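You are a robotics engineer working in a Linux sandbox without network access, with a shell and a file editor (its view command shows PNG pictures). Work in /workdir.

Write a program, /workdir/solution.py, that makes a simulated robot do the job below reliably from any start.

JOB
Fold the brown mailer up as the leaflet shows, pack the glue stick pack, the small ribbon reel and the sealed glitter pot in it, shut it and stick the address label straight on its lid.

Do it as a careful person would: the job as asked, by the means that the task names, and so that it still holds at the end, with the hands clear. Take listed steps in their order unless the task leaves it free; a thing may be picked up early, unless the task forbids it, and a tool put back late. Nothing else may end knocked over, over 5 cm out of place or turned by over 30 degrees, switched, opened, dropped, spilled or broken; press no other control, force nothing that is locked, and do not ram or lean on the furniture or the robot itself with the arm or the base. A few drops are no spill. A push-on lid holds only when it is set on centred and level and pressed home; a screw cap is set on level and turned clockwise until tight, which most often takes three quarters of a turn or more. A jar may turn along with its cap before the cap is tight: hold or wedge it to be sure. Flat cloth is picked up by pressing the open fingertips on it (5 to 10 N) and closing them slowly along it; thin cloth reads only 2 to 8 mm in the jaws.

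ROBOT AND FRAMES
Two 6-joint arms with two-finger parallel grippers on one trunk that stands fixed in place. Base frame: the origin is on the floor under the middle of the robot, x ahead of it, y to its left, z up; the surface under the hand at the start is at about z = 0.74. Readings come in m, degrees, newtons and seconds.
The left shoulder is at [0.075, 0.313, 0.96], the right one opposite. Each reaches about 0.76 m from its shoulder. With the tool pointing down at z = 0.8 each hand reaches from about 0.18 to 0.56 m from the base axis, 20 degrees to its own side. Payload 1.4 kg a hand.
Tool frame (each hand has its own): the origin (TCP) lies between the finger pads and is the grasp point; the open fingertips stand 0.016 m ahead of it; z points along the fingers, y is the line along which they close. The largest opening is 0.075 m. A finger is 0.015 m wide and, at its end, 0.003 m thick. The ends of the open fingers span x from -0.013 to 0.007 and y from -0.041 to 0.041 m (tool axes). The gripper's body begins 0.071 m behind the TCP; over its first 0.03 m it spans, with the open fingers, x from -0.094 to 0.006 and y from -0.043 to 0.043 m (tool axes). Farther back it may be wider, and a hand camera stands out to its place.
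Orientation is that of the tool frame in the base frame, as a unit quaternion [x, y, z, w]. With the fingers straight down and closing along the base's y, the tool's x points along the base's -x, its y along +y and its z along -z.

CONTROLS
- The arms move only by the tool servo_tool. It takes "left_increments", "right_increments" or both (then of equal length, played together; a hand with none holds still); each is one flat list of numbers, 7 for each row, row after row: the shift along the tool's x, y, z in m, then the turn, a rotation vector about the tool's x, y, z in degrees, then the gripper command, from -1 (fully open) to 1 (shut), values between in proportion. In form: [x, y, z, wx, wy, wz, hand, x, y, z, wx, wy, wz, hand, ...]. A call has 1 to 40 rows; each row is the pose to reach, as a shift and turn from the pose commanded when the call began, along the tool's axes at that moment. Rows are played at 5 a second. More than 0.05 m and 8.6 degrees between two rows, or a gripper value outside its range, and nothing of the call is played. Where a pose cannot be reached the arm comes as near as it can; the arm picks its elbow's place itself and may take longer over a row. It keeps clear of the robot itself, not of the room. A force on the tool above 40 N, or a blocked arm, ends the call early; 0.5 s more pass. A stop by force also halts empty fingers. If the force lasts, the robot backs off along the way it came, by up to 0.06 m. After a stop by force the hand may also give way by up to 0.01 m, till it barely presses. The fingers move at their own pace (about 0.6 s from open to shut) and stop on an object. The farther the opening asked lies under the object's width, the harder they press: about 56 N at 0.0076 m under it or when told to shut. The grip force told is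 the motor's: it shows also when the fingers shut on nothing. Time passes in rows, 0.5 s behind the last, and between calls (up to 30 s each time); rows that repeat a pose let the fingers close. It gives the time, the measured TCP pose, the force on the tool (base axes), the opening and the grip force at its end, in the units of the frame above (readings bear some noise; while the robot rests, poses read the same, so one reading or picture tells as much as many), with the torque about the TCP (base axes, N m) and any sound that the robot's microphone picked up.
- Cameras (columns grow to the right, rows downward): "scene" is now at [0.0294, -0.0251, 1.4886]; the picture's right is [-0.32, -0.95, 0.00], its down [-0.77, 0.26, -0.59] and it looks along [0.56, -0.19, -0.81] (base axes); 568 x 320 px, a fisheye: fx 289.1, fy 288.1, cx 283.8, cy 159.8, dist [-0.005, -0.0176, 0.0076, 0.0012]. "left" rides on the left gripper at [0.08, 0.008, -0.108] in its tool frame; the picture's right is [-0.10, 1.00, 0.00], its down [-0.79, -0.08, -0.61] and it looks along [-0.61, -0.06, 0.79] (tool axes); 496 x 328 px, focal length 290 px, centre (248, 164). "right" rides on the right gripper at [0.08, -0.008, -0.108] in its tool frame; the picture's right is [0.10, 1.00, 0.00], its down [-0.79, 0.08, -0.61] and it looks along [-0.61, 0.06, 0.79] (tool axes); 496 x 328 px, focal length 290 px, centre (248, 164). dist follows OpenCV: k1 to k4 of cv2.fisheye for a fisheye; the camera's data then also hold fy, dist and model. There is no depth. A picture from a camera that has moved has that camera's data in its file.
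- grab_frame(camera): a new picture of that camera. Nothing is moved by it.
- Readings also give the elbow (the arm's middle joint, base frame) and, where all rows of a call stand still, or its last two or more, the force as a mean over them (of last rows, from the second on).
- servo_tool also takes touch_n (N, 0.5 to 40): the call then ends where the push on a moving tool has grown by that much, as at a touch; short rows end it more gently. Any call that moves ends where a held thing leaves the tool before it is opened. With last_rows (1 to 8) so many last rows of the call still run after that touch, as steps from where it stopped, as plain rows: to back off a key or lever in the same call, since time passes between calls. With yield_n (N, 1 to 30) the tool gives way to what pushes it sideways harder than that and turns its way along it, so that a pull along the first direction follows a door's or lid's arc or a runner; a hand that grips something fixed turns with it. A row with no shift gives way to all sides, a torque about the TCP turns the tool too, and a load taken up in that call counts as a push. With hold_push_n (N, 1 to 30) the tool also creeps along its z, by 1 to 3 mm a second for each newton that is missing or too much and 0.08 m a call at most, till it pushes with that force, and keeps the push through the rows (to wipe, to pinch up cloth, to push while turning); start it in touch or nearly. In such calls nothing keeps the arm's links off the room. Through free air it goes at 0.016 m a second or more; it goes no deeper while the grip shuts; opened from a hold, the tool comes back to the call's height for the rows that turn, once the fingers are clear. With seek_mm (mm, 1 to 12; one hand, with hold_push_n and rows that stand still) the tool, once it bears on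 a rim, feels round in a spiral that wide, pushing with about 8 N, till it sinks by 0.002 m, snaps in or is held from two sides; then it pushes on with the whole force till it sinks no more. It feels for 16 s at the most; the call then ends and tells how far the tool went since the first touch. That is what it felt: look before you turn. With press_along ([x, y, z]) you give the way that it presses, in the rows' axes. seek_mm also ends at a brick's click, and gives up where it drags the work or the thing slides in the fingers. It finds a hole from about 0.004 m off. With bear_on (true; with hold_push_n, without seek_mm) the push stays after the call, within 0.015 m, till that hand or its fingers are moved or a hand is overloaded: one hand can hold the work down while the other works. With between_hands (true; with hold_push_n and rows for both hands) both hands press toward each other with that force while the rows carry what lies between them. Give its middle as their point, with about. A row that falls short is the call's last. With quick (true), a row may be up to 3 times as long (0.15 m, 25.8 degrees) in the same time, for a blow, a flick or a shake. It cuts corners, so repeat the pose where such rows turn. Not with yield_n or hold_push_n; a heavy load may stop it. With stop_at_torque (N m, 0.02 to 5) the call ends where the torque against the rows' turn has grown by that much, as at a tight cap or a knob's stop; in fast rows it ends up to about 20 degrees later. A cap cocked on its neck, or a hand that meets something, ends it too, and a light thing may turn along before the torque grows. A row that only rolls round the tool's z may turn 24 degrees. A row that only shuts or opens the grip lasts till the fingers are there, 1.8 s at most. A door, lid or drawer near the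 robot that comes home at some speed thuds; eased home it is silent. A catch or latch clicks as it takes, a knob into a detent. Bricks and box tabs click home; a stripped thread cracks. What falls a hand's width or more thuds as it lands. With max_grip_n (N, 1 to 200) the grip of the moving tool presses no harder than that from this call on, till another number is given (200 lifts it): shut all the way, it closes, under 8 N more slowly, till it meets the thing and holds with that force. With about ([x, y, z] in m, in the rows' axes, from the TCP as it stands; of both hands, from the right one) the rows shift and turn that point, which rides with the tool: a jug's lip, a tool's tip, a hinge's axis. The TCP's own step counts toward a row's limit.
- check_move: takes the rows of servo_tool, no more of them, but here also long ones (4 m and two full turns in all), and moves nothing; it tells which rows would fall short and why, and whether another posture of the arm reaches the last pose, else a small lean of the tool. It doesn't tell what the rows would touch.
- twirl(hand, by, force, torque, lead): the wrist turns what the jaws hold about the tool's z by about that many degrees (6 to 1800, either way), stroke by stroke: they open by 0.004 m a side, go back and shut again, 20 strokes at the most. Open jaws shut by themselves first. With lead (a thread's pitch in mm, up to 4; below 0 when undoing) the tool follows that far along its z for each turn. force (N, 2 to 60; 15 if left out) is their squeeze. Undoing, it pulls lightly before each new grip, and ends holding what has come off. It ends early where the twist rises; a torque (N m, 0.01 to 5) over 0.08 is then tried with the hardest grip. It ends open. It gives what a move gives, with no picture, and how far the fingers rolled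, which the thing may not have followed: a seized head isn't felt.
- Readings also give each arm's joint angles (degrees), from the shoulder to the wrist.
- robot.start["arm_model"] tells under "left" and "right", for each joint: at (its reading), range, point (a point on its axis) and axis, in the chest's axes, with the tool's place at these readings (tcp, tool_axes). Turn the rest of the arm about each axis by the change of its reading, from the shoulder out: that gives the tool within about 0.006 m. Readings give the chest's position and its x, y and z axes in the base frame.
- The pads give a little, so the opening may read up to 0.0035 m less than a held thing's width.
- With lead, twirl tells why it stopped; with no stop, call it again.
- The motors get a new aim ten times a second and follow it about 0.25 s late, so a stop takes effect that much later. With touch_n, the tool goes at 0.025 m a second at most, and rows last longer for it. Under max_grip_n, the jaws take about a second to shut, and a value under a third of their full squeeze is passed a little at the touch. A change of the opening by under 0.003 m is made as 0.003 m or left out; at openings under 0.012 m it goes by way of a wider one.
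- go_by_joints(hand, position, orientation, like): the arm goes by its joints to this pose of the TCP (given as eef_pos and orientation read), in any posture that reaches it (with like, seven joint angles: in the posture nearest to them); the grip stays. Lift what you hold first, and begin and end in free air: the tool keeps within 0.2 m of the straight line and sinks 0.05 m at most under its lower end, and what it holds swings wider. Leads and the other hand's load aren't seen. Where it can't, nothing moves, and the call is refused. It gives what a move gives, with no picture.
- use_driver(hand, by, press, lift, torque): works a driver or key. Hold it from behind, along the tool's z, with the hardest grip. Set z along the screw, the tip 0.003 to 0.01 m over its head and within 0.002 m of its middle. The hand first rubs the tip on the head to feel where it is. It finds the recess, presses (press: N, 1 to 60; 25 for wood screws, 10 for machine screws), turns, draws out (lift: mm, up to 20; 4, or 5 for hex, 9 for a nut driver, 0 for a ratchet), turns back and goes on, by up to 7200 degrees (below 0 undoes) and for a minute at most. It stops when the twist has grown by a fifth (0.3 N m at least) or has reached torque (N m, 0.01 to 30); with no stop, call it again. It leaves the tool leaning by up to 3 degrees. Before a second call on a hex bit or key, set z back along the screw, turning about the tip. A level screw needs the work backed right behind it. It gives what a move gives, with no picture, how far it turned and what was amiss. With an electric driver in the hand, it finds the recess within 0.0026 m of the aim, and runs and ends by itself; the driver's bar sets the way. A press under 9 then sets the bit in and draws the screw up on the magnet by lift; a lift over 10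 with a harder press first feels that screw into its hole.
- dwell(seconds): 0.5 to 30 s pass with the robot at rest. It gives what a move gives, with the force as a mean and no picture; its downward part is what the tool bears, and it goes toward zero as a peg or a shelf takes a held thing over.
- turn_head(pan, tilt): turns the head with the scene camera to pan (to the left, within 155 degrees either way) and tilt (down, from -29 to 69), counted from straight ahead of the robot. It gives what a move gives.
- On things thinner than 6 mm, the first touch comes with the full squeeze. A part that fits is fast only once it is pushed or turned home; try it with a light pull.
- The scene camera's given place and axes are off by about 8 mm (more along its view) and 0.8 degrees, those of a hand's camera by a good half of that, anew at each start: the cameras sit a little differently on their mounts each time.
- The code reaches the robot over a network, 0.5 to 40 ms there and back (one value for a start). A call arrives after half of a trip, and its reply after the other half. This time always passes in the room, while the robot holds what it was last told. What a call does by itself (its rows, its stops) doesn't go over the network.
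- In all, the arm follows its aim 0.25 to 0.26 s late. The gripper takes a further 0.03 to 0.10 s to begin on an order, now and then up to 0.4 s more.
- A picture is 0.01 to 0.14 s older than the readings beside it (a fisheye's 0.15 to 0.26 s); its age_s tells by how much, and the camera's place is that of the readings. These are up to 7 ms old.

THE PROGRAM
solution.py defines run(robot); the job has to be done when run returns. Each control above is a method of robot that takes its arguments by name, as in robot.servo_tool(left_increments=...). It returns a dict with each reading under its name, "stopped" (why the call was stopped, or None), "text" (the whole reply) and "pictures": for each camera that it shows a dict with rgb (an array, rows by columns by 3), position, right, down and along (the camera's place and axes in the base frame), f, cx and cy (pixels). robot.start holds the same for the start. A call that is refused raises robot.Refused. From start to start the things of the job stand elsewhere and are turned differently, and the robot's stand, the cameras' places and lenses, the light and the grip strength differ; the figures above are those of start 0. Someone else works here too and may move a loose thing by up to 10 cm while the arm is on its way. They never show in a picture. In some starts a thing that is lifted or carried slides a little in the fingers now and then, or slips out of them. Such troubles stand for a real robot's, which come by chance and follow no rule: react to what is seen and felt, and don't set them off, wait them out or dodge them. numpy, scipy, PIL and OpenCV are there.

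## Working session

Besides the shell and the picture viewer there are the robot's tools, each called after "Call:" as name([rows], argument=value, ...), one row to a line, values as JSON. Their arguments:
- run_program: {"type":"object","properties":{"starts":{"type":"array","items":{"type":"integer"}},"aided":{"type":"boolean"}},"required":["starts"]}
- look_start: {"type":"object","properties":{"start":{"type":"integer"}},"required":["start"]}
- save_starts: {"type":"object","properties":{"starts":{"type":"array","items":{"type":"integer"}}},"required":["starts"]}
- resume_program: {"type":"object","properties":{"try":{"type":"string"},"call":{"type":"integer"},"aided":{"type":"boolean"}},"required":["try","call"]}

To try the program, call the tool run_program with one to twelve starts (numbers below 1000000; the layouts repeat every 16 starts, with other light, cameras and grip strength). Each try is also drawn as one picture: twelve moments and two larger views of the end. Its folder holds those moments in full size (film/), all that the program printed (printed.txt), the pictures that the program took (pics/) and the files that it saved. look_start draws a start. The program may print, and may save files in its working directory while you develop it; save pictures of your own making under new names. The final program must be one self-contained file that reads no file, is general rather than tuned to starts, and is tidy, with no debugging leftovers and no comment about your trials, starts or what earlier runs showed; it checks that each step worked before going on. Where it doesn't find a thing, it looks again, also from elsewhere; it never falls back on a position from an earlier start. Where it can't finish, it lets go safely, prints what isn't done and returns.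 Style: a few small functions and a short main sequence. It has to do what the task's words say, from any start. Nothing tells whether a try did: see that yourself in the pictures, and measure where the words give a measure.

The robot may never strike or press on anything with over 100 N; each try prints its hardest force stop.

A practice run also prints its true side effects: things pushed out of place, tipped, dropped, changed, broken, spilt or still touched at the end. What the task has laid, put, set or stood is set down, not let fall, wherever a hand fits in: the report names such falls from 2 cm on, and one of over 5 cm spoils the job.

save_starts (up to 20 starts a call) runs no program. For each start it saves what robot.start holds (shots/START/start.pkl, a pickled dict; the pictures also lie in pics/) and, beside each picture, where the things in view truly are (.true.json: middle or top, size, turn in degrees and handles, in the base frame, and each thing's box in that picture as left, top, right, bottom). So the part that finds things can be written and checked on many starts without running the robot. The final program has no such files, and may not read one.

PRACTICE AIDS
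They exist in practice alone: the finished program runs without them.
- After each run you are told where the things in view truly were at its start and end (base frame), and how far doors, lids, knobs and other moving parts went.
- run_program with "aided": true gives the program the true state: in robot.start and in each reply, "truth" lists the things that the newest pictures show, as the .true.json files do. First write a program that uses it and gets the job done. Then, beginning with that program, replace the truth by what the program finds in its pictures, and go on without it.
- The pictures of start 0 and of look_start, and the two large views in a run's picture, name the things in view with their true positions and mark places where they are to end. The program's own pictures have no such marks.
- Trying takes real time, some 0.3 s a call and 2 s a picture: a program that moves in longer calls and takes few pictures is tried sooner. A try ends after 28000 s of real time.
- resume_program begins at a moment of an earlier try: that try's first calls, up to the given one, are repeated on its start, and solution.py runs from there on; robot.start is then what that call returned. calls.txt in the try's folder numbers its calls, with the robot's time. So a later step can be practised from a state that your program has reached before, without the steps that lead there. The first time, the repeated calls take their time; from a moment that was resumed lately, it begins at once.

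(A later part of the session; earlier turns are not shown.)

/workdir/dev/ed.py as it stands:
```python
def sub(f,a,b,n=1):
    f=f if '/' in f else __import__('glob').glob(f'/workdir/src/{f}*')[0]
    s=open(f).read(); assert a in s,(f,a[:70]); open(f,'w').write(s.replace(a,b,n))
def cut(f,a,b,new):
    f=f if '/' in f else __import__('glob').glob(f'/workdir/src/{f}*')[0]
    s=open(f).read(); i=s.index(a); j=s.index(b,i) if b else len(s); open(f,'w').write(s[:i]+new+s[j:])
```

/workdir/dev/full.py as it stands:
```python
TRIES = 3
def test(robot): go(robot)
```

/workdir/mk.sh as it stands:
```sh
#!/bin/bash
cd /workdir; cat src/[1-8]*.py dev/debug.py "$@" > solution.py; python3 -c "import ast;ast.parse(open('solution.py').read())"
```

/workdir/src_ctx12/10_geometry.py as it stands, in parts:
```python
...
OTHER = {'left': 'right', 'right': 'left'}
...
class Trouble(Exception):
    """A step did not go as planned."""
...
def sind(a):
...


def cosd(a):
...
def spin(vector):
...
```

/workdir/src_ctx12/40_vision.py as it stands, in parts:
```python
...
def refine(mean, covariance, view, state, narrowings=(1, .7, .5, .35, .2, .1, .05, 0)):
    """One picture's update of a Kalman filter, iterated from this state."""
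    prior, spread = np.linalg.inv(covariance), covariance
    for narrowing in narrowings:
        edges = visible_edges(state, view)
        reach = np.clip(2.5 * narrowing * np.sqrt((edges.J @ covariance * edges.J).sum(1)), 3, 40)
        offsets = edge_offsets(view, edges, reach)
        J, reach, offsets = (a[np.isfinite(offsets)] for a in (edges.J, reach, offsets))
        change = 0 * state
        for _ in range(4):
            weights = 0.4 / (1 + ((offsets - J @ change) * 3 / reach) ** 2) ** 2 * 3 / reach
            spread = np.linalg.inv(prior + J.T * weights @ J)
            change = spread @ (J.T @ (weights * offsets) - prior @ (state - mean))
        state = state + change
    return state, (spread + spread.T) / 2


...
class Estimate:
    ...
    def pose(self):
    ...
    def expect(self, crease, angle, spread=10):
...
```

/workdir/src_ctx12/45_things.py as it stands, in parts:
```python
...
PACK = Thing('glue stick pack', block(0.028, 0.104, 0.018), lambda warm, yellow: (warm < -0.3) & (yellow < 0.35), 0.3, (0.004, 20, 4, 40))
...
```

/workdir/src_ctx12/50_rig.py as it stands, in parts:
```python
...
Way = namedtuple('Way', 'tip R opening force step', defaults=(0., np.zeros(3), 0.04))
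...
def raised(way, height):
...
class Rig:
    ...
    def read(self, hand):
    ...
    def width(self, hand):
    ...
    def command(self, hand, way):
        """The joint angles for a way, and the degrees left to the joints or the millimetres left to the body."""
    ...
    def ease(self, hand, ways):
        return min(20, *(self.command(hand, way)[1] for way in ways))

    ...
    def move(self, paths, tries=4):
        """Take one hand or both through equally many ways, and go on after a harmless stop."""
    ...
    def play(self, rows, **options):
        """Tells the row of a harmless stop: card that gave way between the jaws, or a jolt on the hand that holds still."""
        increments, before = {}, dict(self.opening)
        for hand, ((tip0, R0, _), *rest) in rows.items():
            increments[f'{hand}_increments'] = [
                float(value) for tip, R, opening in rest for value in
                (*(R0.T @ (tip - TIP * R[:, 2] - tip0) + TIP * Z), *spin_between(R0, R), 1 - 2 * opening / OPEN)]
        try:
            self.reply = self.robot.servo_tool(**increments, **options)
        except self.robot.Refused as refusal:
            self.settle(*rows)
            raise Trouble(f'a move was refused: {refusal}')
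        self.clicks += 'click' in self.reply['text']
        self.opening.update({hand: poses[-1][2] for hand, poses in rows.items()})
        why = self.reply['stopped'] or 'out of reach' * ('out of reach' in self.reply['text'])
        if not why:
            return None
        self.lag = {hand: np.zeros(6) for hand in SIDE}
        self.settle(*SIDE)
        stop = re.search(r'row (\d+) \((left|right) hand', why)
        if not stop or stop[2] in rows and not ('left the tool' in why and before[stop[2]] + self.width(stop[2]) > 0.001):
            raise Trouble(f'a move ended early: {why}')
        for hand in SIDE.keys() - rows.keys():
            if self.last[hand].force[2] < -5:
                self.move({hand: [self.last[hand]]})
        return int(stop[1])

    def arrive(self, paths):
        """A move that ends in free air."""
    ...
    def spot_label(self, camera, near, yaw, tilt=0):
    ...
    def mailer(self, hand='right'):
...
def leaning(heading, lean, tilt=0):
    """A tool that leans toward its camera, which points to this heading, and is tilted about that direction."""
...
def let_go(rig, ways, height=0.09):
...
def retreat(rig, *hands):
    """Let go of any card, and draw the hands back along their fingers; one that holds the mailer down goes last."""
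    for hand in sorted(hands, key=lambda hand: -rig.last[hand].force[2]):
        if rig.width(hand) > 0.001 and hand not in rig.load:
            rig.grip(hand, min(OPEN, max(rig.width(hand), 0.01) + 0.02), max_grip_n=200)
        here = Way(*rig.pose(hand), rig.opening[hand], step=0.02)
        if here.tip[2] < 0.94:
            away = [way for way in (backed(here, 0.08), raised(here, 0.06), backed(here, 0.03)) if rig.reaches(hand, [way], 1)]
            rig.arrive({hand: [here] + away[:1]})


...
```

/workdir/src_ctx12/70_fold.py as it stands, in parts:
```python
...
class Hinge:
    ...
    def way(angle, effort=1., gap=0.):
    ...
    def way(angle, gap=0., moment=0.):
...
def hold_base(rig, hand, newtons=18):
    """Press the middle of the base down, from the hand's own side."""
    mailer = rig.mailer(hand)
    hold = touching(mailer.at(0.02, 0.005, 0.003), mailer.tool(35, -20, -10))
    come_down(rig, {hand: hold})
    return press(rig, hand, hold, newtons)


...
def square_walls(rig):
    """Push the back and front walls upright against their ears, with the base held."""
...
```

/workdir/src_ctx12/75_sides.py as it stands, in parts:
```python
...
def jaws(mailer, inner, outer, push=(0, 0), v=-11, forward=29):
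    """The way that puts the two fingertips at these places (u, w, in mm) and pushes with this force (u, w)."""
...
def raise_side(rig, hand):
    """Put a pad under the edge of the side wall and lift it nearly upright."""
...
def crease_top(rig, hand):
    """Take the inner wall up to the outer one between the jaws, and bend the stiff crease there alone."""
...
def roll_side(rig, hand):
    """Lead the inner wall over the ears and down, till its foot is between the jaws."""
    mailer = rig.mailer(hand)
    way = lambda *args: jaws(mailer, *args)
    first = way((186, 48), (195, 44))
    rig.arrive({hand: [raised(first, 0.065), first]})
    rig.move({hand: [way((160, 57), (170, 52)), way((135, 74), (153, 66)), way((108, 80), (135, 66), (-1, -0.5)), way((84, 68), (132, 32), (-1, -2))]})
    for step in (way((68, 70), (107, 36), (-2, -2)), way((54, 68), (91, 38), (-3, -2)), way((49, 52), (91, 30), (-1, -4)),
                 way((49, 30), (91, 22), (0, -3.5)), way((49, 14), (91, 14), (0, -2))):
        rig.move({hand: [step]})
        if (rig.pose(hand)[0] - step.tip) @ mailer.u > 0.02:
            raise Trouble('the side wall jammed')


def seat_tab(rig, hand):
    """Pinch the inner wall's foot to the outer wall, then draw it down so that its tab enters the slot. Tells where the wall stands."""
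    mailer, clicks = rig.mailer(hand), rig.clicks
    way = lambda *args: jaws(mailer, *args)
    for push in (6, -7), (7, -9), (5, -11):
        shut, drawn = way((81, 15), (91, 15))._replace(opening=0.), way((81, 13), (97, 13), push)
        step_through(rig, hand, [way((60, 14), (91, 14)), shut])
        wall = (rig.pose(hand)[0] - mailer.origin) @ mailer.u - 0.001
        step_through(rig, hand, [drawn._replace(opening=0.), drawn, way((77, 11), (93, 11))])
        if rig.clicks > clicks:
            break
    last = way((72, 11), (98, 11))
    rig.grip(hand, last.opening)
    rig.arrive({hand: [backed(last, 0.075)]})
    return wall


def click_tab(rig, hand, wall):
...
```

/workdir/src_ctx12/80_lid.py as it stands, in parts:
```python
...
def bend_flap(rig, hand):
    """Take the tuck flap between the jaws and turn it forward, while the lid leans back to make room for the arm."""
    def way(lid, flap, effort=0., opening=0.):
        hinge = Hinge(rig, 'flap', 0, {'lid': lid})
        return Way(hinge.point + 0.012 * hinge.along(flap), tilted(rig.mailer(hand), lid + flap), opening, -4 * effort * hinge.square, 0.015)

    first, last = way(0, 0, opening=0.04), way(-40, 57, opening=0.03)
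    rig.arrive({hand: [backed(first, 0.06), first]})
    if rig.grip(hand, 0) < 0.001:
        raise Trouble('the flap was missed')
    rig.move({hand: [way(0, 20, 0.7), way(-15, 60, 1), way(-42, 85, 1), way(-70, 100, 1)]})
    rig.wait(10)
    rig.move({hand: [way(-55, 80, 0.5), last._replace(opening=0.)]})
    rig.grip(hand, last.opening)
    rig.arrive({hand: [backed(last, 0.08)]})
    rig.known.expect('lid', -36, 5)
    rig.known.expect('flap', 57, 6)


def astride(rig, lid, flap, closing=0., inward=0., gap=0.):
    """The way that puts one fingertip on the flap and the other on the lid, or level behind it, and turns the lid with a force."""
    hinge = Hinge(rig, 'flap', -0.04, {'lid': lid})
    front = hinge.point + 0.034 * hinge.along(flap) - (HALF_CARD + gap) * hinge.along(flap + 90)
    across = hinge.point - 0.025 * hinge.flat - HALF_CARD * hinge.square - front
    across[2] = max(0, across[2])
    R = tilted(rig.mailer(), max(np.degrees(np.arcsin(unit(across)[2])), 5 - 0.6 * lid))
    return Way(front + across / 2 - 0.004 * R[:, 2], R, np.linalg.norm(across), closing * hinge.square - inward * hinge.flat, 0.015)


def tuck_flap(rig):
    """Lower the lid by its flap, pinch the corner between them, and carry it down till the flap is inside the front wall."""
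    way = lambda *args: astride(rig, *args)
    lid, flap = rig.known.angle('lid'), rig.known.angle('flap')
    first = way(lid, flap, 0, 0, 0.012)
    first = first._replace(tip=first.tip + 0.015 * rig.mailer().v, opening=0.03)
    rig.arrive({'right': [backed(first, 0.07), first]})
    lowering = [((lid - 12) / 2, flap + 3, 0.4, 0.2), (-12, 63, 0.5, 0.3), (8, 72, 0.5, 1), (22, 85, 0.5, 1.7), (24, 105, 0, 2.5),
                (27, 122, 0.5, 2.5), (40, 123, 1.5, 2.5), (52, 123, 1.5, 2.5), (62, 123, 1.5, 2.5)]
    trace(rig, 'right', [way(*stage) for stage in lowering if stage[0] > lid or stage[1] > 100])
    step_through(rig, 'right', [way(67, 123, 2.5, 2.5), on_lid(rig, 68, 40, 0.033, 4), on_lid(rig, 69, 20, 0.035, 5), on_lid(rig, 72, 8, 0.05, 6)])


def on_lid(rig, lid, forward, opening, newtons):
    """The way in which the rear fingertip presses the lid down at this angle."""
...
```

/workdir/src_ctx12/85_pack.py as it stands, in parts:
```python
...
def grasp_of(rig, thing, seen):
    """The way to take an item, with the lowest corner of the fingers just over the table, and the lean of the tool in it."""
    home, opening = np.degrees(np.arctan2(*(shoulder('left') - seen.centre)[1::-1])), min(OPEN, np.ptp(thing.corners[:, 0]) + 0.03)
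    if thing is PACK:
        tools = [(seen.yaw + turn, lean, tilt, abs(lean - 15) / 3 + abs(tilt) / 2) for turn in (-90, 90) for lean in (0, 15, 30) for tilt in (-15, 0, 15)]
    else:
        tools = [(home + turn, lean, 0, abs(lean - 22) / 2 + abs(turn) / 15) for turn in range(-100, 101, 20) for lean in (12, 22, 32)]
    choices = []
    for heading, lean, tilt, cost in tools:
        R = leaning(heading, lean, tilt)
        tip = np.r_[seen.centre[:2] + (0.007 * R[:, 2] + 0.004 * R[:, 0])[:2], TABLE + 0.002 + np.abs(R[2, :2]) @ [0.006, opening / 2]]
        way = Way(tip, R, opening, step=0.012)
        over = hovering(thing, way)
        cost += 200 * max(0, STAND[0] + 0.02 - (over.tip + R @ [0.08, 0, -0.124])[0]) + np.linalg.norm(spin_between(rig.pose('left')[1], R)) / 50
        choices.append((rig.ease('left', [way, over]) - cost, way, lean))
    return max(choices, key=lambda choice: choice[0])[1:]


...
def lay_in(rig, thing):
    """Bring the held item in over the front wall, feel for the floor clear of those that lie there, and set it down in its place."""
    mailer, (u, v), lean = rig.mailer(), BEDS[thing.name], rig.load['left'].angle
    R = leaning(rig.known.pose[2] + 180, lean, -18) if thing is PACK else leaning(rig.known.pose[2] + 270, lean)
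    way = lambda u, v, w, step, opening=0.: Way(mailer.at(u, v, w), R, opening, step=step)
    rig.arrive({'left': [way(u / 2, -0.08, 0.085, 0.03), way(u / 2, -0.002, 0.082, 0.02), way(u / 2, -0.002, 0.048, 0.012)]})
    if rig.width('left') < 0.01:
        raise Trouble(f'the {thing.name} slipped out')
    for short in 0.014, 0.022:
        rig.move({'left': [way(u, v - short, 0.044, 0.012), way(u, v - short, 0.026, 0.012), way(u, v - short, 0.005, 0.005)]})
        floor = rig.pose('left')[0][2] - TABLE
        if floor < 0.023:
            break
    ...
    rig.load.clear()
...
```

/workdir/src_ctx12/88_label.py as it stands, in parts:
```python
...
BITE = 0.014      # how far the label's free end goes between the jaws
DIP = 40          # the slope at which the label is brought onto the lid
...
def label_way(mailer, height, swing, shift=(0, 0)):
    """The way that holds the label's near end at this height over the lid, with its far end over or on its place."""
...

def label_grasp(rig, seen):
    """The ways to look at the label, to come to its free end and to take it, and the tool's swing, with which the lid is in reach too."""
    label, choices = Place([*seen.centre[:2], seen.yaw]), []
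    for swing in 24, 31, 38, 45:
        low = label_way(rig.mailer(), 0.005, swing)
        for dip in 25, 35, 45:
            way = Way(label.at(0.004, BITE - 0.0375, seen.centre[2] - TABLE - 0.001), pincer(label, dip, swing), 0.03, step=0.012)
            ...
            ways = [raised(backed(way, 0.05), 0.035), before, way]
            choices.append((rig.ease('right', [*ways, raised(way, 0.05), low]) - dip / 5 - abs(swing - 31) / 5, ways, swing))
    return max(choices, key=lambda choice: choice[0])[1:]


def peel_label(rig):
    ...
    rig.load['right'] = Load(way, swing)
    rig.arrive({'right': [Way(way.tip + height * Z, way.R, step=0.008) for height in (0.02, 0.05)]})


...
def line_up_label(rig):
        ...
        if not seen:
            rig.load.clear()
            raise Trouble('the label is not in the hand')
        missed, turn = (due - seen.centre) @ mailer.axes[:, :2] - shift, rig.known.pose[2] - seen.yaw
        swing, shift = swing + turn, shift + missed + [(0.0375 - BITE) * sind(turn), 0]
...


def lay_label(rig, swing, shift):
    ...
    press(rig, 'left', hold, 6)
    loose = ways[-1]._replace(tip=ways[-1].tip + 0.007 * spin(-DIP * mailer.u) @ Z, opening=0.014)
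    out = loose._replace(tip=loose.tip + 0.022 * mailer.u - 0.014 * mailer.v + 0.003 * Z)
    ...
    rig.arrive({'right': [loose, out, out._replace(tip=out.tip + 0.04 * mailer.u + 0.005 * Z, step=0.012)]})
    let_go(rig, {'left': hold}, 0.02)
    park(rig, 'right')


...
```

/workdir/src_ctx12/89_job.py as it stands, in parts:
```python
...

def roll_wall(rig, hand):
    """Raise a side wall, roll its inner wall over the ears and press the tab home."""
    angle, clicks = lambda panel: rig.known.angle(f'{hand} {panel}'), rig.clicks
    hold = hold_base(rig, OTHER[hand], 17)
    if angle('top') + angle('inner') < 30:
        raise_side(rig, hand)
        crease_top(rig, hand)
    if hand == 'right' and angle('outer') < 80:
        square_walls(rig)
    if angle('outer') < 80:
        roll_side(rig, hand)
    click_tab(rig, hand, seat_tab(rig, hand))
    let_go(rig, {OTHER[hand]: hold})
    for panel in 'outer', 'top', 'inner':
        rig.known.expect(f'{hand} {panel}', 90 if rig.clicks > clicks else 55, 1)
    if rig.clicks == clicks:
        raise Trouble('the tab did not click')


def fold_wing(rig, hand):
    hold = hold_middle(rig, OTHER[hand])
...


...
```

```bash
cd /workdir && cp -r src src_ctx13 && python3 - <<'EOF'
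exec(open('/workdir/dev/ed.py').read())
# A
cut('89','def roll_wall','def fold_wing','''def roll_wall(rig, hand):
    """Raise a side wall, roll its inner wall over the ears and press the tab home, unless it has clicked and stands."""
    angle = lambda panel: rig.known.angle(f'{hand} {panel}')
    if angle('outer') < 80 or not rig.clicks:
        hold, rig.clicks = hold_base(rig, OTHER[hand], 17), 0
        if angle('outer') < 80 and angle('top') + max(0, angle('inner')) < 30:
            raise_side(rig, hand)
            crease_top(rig, hand)
        if angle('outer') < 80 and hand == 'right':
            square_walls(rig)
        roll_side(rig, hand)
        click_tab(rig, hand, seat_tab(rig, hand))
        let_go(rig, {OTHER[hand]: hold})
    for panel in 'outer', 'top', 'inner':
        rig.known.expect(f'{hand} {panel}', 90 if rig.clicks else 55, 1)
    if not rig.clicks:
        raise Trouble('the tab did not click')


''')
sub('75',"way((108, 80), (135, 66), (-1, -0.5)), way((84, 68), (132, 32), (-1, -2))]})","way((108, 80), (140, 60), (-1, -0.5)), way((84, 68), (142, 26), (-1, -2))]})")
sub('75',"mailer, clicks = rig.mailer(hand), rig.clicks\n    way = lambda *args: jaws(mailer, *args)","mailer = rig.mailer(hand)\n    way = lambda *args: jaws(mailer, *args)")
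sub('75',"if rig.clicks > clicks:","if rig.clicks:")
# B
sub('50',"self.move({hand: [self.last[hand]]})","self.move({hand: [self.last[hand]._replace(force=0.75 * self.last[hand].force)]})")
# D
sub('50',"        return min(20, *(self.command(hand, way)[1] for way in ways))","        least = min(self.command(hand, way)[1] for way in ways)\n        return min(20, least) + 4 * min(0, least - 3)")
sub('85',"for lean in (0, 15, 30) for tilt","for lean in (-15, 0, 15, 30) for tilt")
sub('85',"tools = [(home + turn, lean, 0, abs(lean - 22) / 2 + abs(turn) / 15) for turn in range(-100, 101, 20) for lean in (12, 22, 32)]",
 "tools = [(home + turn, lean, 0, abs(lean - 22) / 2 + abs(turn) / 15 + 6 * (lean < 12))\n                 for turn in range(-100, 101, 20) for lean in (-20, -10, 0, 12, 22, 32)]")
sub('85',"R = leaning(rig.known.pose[2] + 180, lean, -18) if thing is PACK else leaning(rig.known.pose[2] + 270, lean)","R = leaning(rig.known.pose[2] + 180, max(0, lean), -18) if thing is PACK else leaning(rig.known.pose[2] + 270, max(12, lean))")
# E
sub('88','''def label_grasp(rig, seen):''','''def letting_go(mailer, way):
    """The ways in which the jaws open and are drawn off the label's near end."""
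    loose = way._replace(tip=way.tip + 0.007 * spin(-DIP * mailer.u) @ Z, opening=0.014)
    out = loose._replace(tip=loose.tip + 0.022 * mailer.u - 0.014 * mailer.v + 0.003 * Z)
    return [loose, out, out._replace(tip=out.tip + 0.04 * mailer.u + 0.005 * Z, step=0.012)]


def label_grasp(rig, seen):''')
sub('88',"    for swing in 24, 31, 38, 45:\n        low = label_way(rig.mailer(), 0.005, swing)\n","    for swing in 24, 31, 38, 45, 52, 60:\n        low = label_way(rig.mailer(), 0.005, swing)\n        laying = [low, *letting_go(rig.mailer(), low)]\n")
sub('88',"[*ways, raised(way, 0.05), low])","[*ways, raised(way, 0.05), *laying])")
sub('88',"rig.arrive({'right': [Way(way.tip + height * Z, way.R, step=0.008) for height in (0.02, 0.05)]})","rig.arrive({'right': [Way(way.tip + height * Z, way.R, step=step) for height, step in ((0.02, 0.008), (0.05, 0.008), (0.085, 0.02))]})")
cut('88',"    for _ in range(4):\n        rig.arrive({'right': [label_way","        missed, turn","""    rig.move({'right': [label_way(mailer, 0.09, swing, (0.06, 0))._replace(step=0.03)]})
    for _ in range(4):
        rig.arrive({'right': [label_way(mailer, 0.055, swing, shift)._replace(step=0.02)]})
        due = rig.pose('right')[0] + (0.0375 - BITE) * (cosd(DIP) * mailer.v - sind(DIP) * Z) - 0.004 * mailer.u
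        seen = rig.spot_label('left', due, rig.known.pose[2], -DIP - 3)
        if not seen and rig.width('right') < 0.00012:
            rig.load.clear()
            raise Trouble('the label is not in the hand')
        if not seen:
            break
""")
cut('88',"    loose = ways[-1]._replace(tip=ways[-1].tip + 0.007","    let_go(rig, {'left': hold}, 0.02)","""    rig.load.clear()
    rig.arrive({'right': letting_go(mailer, ways[-1])})
""")
# F
sub('80',"first, last = way(0, 0, opening=0.04), way(-40, 57, opening=0.03)","first, last = way(rig.known.angle('lid'), rig.known.angle('flap'), opening=0.05), way(-40, 57, opening=0.03)")
sub('50',"here.tip[2] < 0.94","here.tip[2] < 0.97")
# G
sub('80',"    across[2] = max(0, across[2])\n","    across = max(0.012, across @ rig.mailer().v) * rig.mailer().v + max(0, across[2]) * Z\n")
sub('80',"    first = way(lid, flap, 0, 0, 0.012)\n    first = first._replace(tip=first.tip + 0.015 * rig.mailer().v, opening=0.03)\n","    first, last = way(lid, flap, 0, 0, 0.022), on_lid(rig, 72, 8, 0.05, 6)\n")
sub('80',"on_lid(rig, 69, 20, 0.035, 5), on_lid(rig, 72, 8, 0.05, 6)])\n","on_lid(rig, 69, 20, 0.035, 5), last])\n    if rig.pose('right')[0][2] < last.tip[2] - 0.018:\n        raise Trouble('the flap slipped away')\n")
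EOF
python3 dev/dry2.py 0 1 2 3 4 5 6 7 8 9 10 11 12 13 14 15 2>&1 | cut -c1-260
```

```text
0 [0.38 0.03] [ 0.41 -0.04]
  adapt  | arm  | hit Rbend_ear:rF=-8
1 [ 0.4  -0.07] [ 0.4  -0.14]
  adapt Rstart_side:l=8 Rbend_wing:r=4 lay_in:l=6 peel_label:r=9 lay_label:l=4 rub_label:l=4 | arm  | hit Lbend_ear:lreel=5
2 [ 0.38 -0.05] [ 0.41 -0.13]
  adapt Rstart_side:l=6 lay_in:l=4 | arm  | hit 
3 [0.38 0.02] [ 0.41 -0.05]
  adapt  | arm  | hit Rbend_ear:rF=-8 Rcrease_top:rF=5
4 [0.38 0.03] [ 0.41 -0.01]
  adapt  | arm  | hit Rbend_ear:rF=-4 Rraise_side:rF=5
5 [ 0.35 -0.04] [ 0.41 -0.08]
  adapt  | arm  | hit start_front_wall:lreel=3 bend_back_wall:rF=6 bend_front_wall:rF=1 Rbend_ear:rF=-18 Rraise_side:rF=-5 Rcrease_top:rF=-7 Rroll_side:rF=2
6 [0.38 0.05] [0.4  0.03]
  adapt  | arm  | hit Rbend_ear:rF=1
7 [0.38 0.03] [ 0.41 -0.04]
  adapt  | arm  | hit start_front_wall:lreel=-2 bend_back_wall:lreel=-0 Lbend_ear:lreel=4 Lraise_side:lreel=6
8 [0.38 0.03] [ 0.41 -0.04]
  adapt  | arm  | hit Rbend_ear:rF=1
9 [0.38 0.03] [0.41 0.01]
  adapt  | arm  | hit Rbend_ear:rF=-10
10 [0.38 0.01] [ 0.4  -0.07]
  adapt peel_label:r=6 | arm  | hit 
11 [0.37 0.05] [0.42 0.01]
  adapt  | arm  | hit bend_front_wall:rF=-12 Rbend_ear:rF=-18 Rraise_side:rF=-12 Rcrease_top:rF=-10 Rroll_side:rF=-1
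12 [ 0.36 -0.02] [ 0.4  -0.09]
  adapt  | arm  | hit bend_back_wall:lpack=-2 Rbend_ear:rF=-18 Rcrease_top:rF=5
13 [0.38 0.03] [ 0.41 -0.  ]
  adapt  | arm  | hit Lbend_ear:lreel=6 Rbend_ear:rF=-4
14 [0.38 0.04] [0.41 0.  ]
  adapt  | arm  | hit bend_back_wall:rF=3 Rbend_ear:rF=-12 Rraise_side:rF=-4 Rcrease_top:rF=3 Rroll_side:rF=2
15 [ 0.38 -0.01] [ 0.41 -0.09]
  adapt  | arm  | hit 
```

```bash
cd /workdir && ./mk.sh dev/full.py
```

```text
(no output)
```

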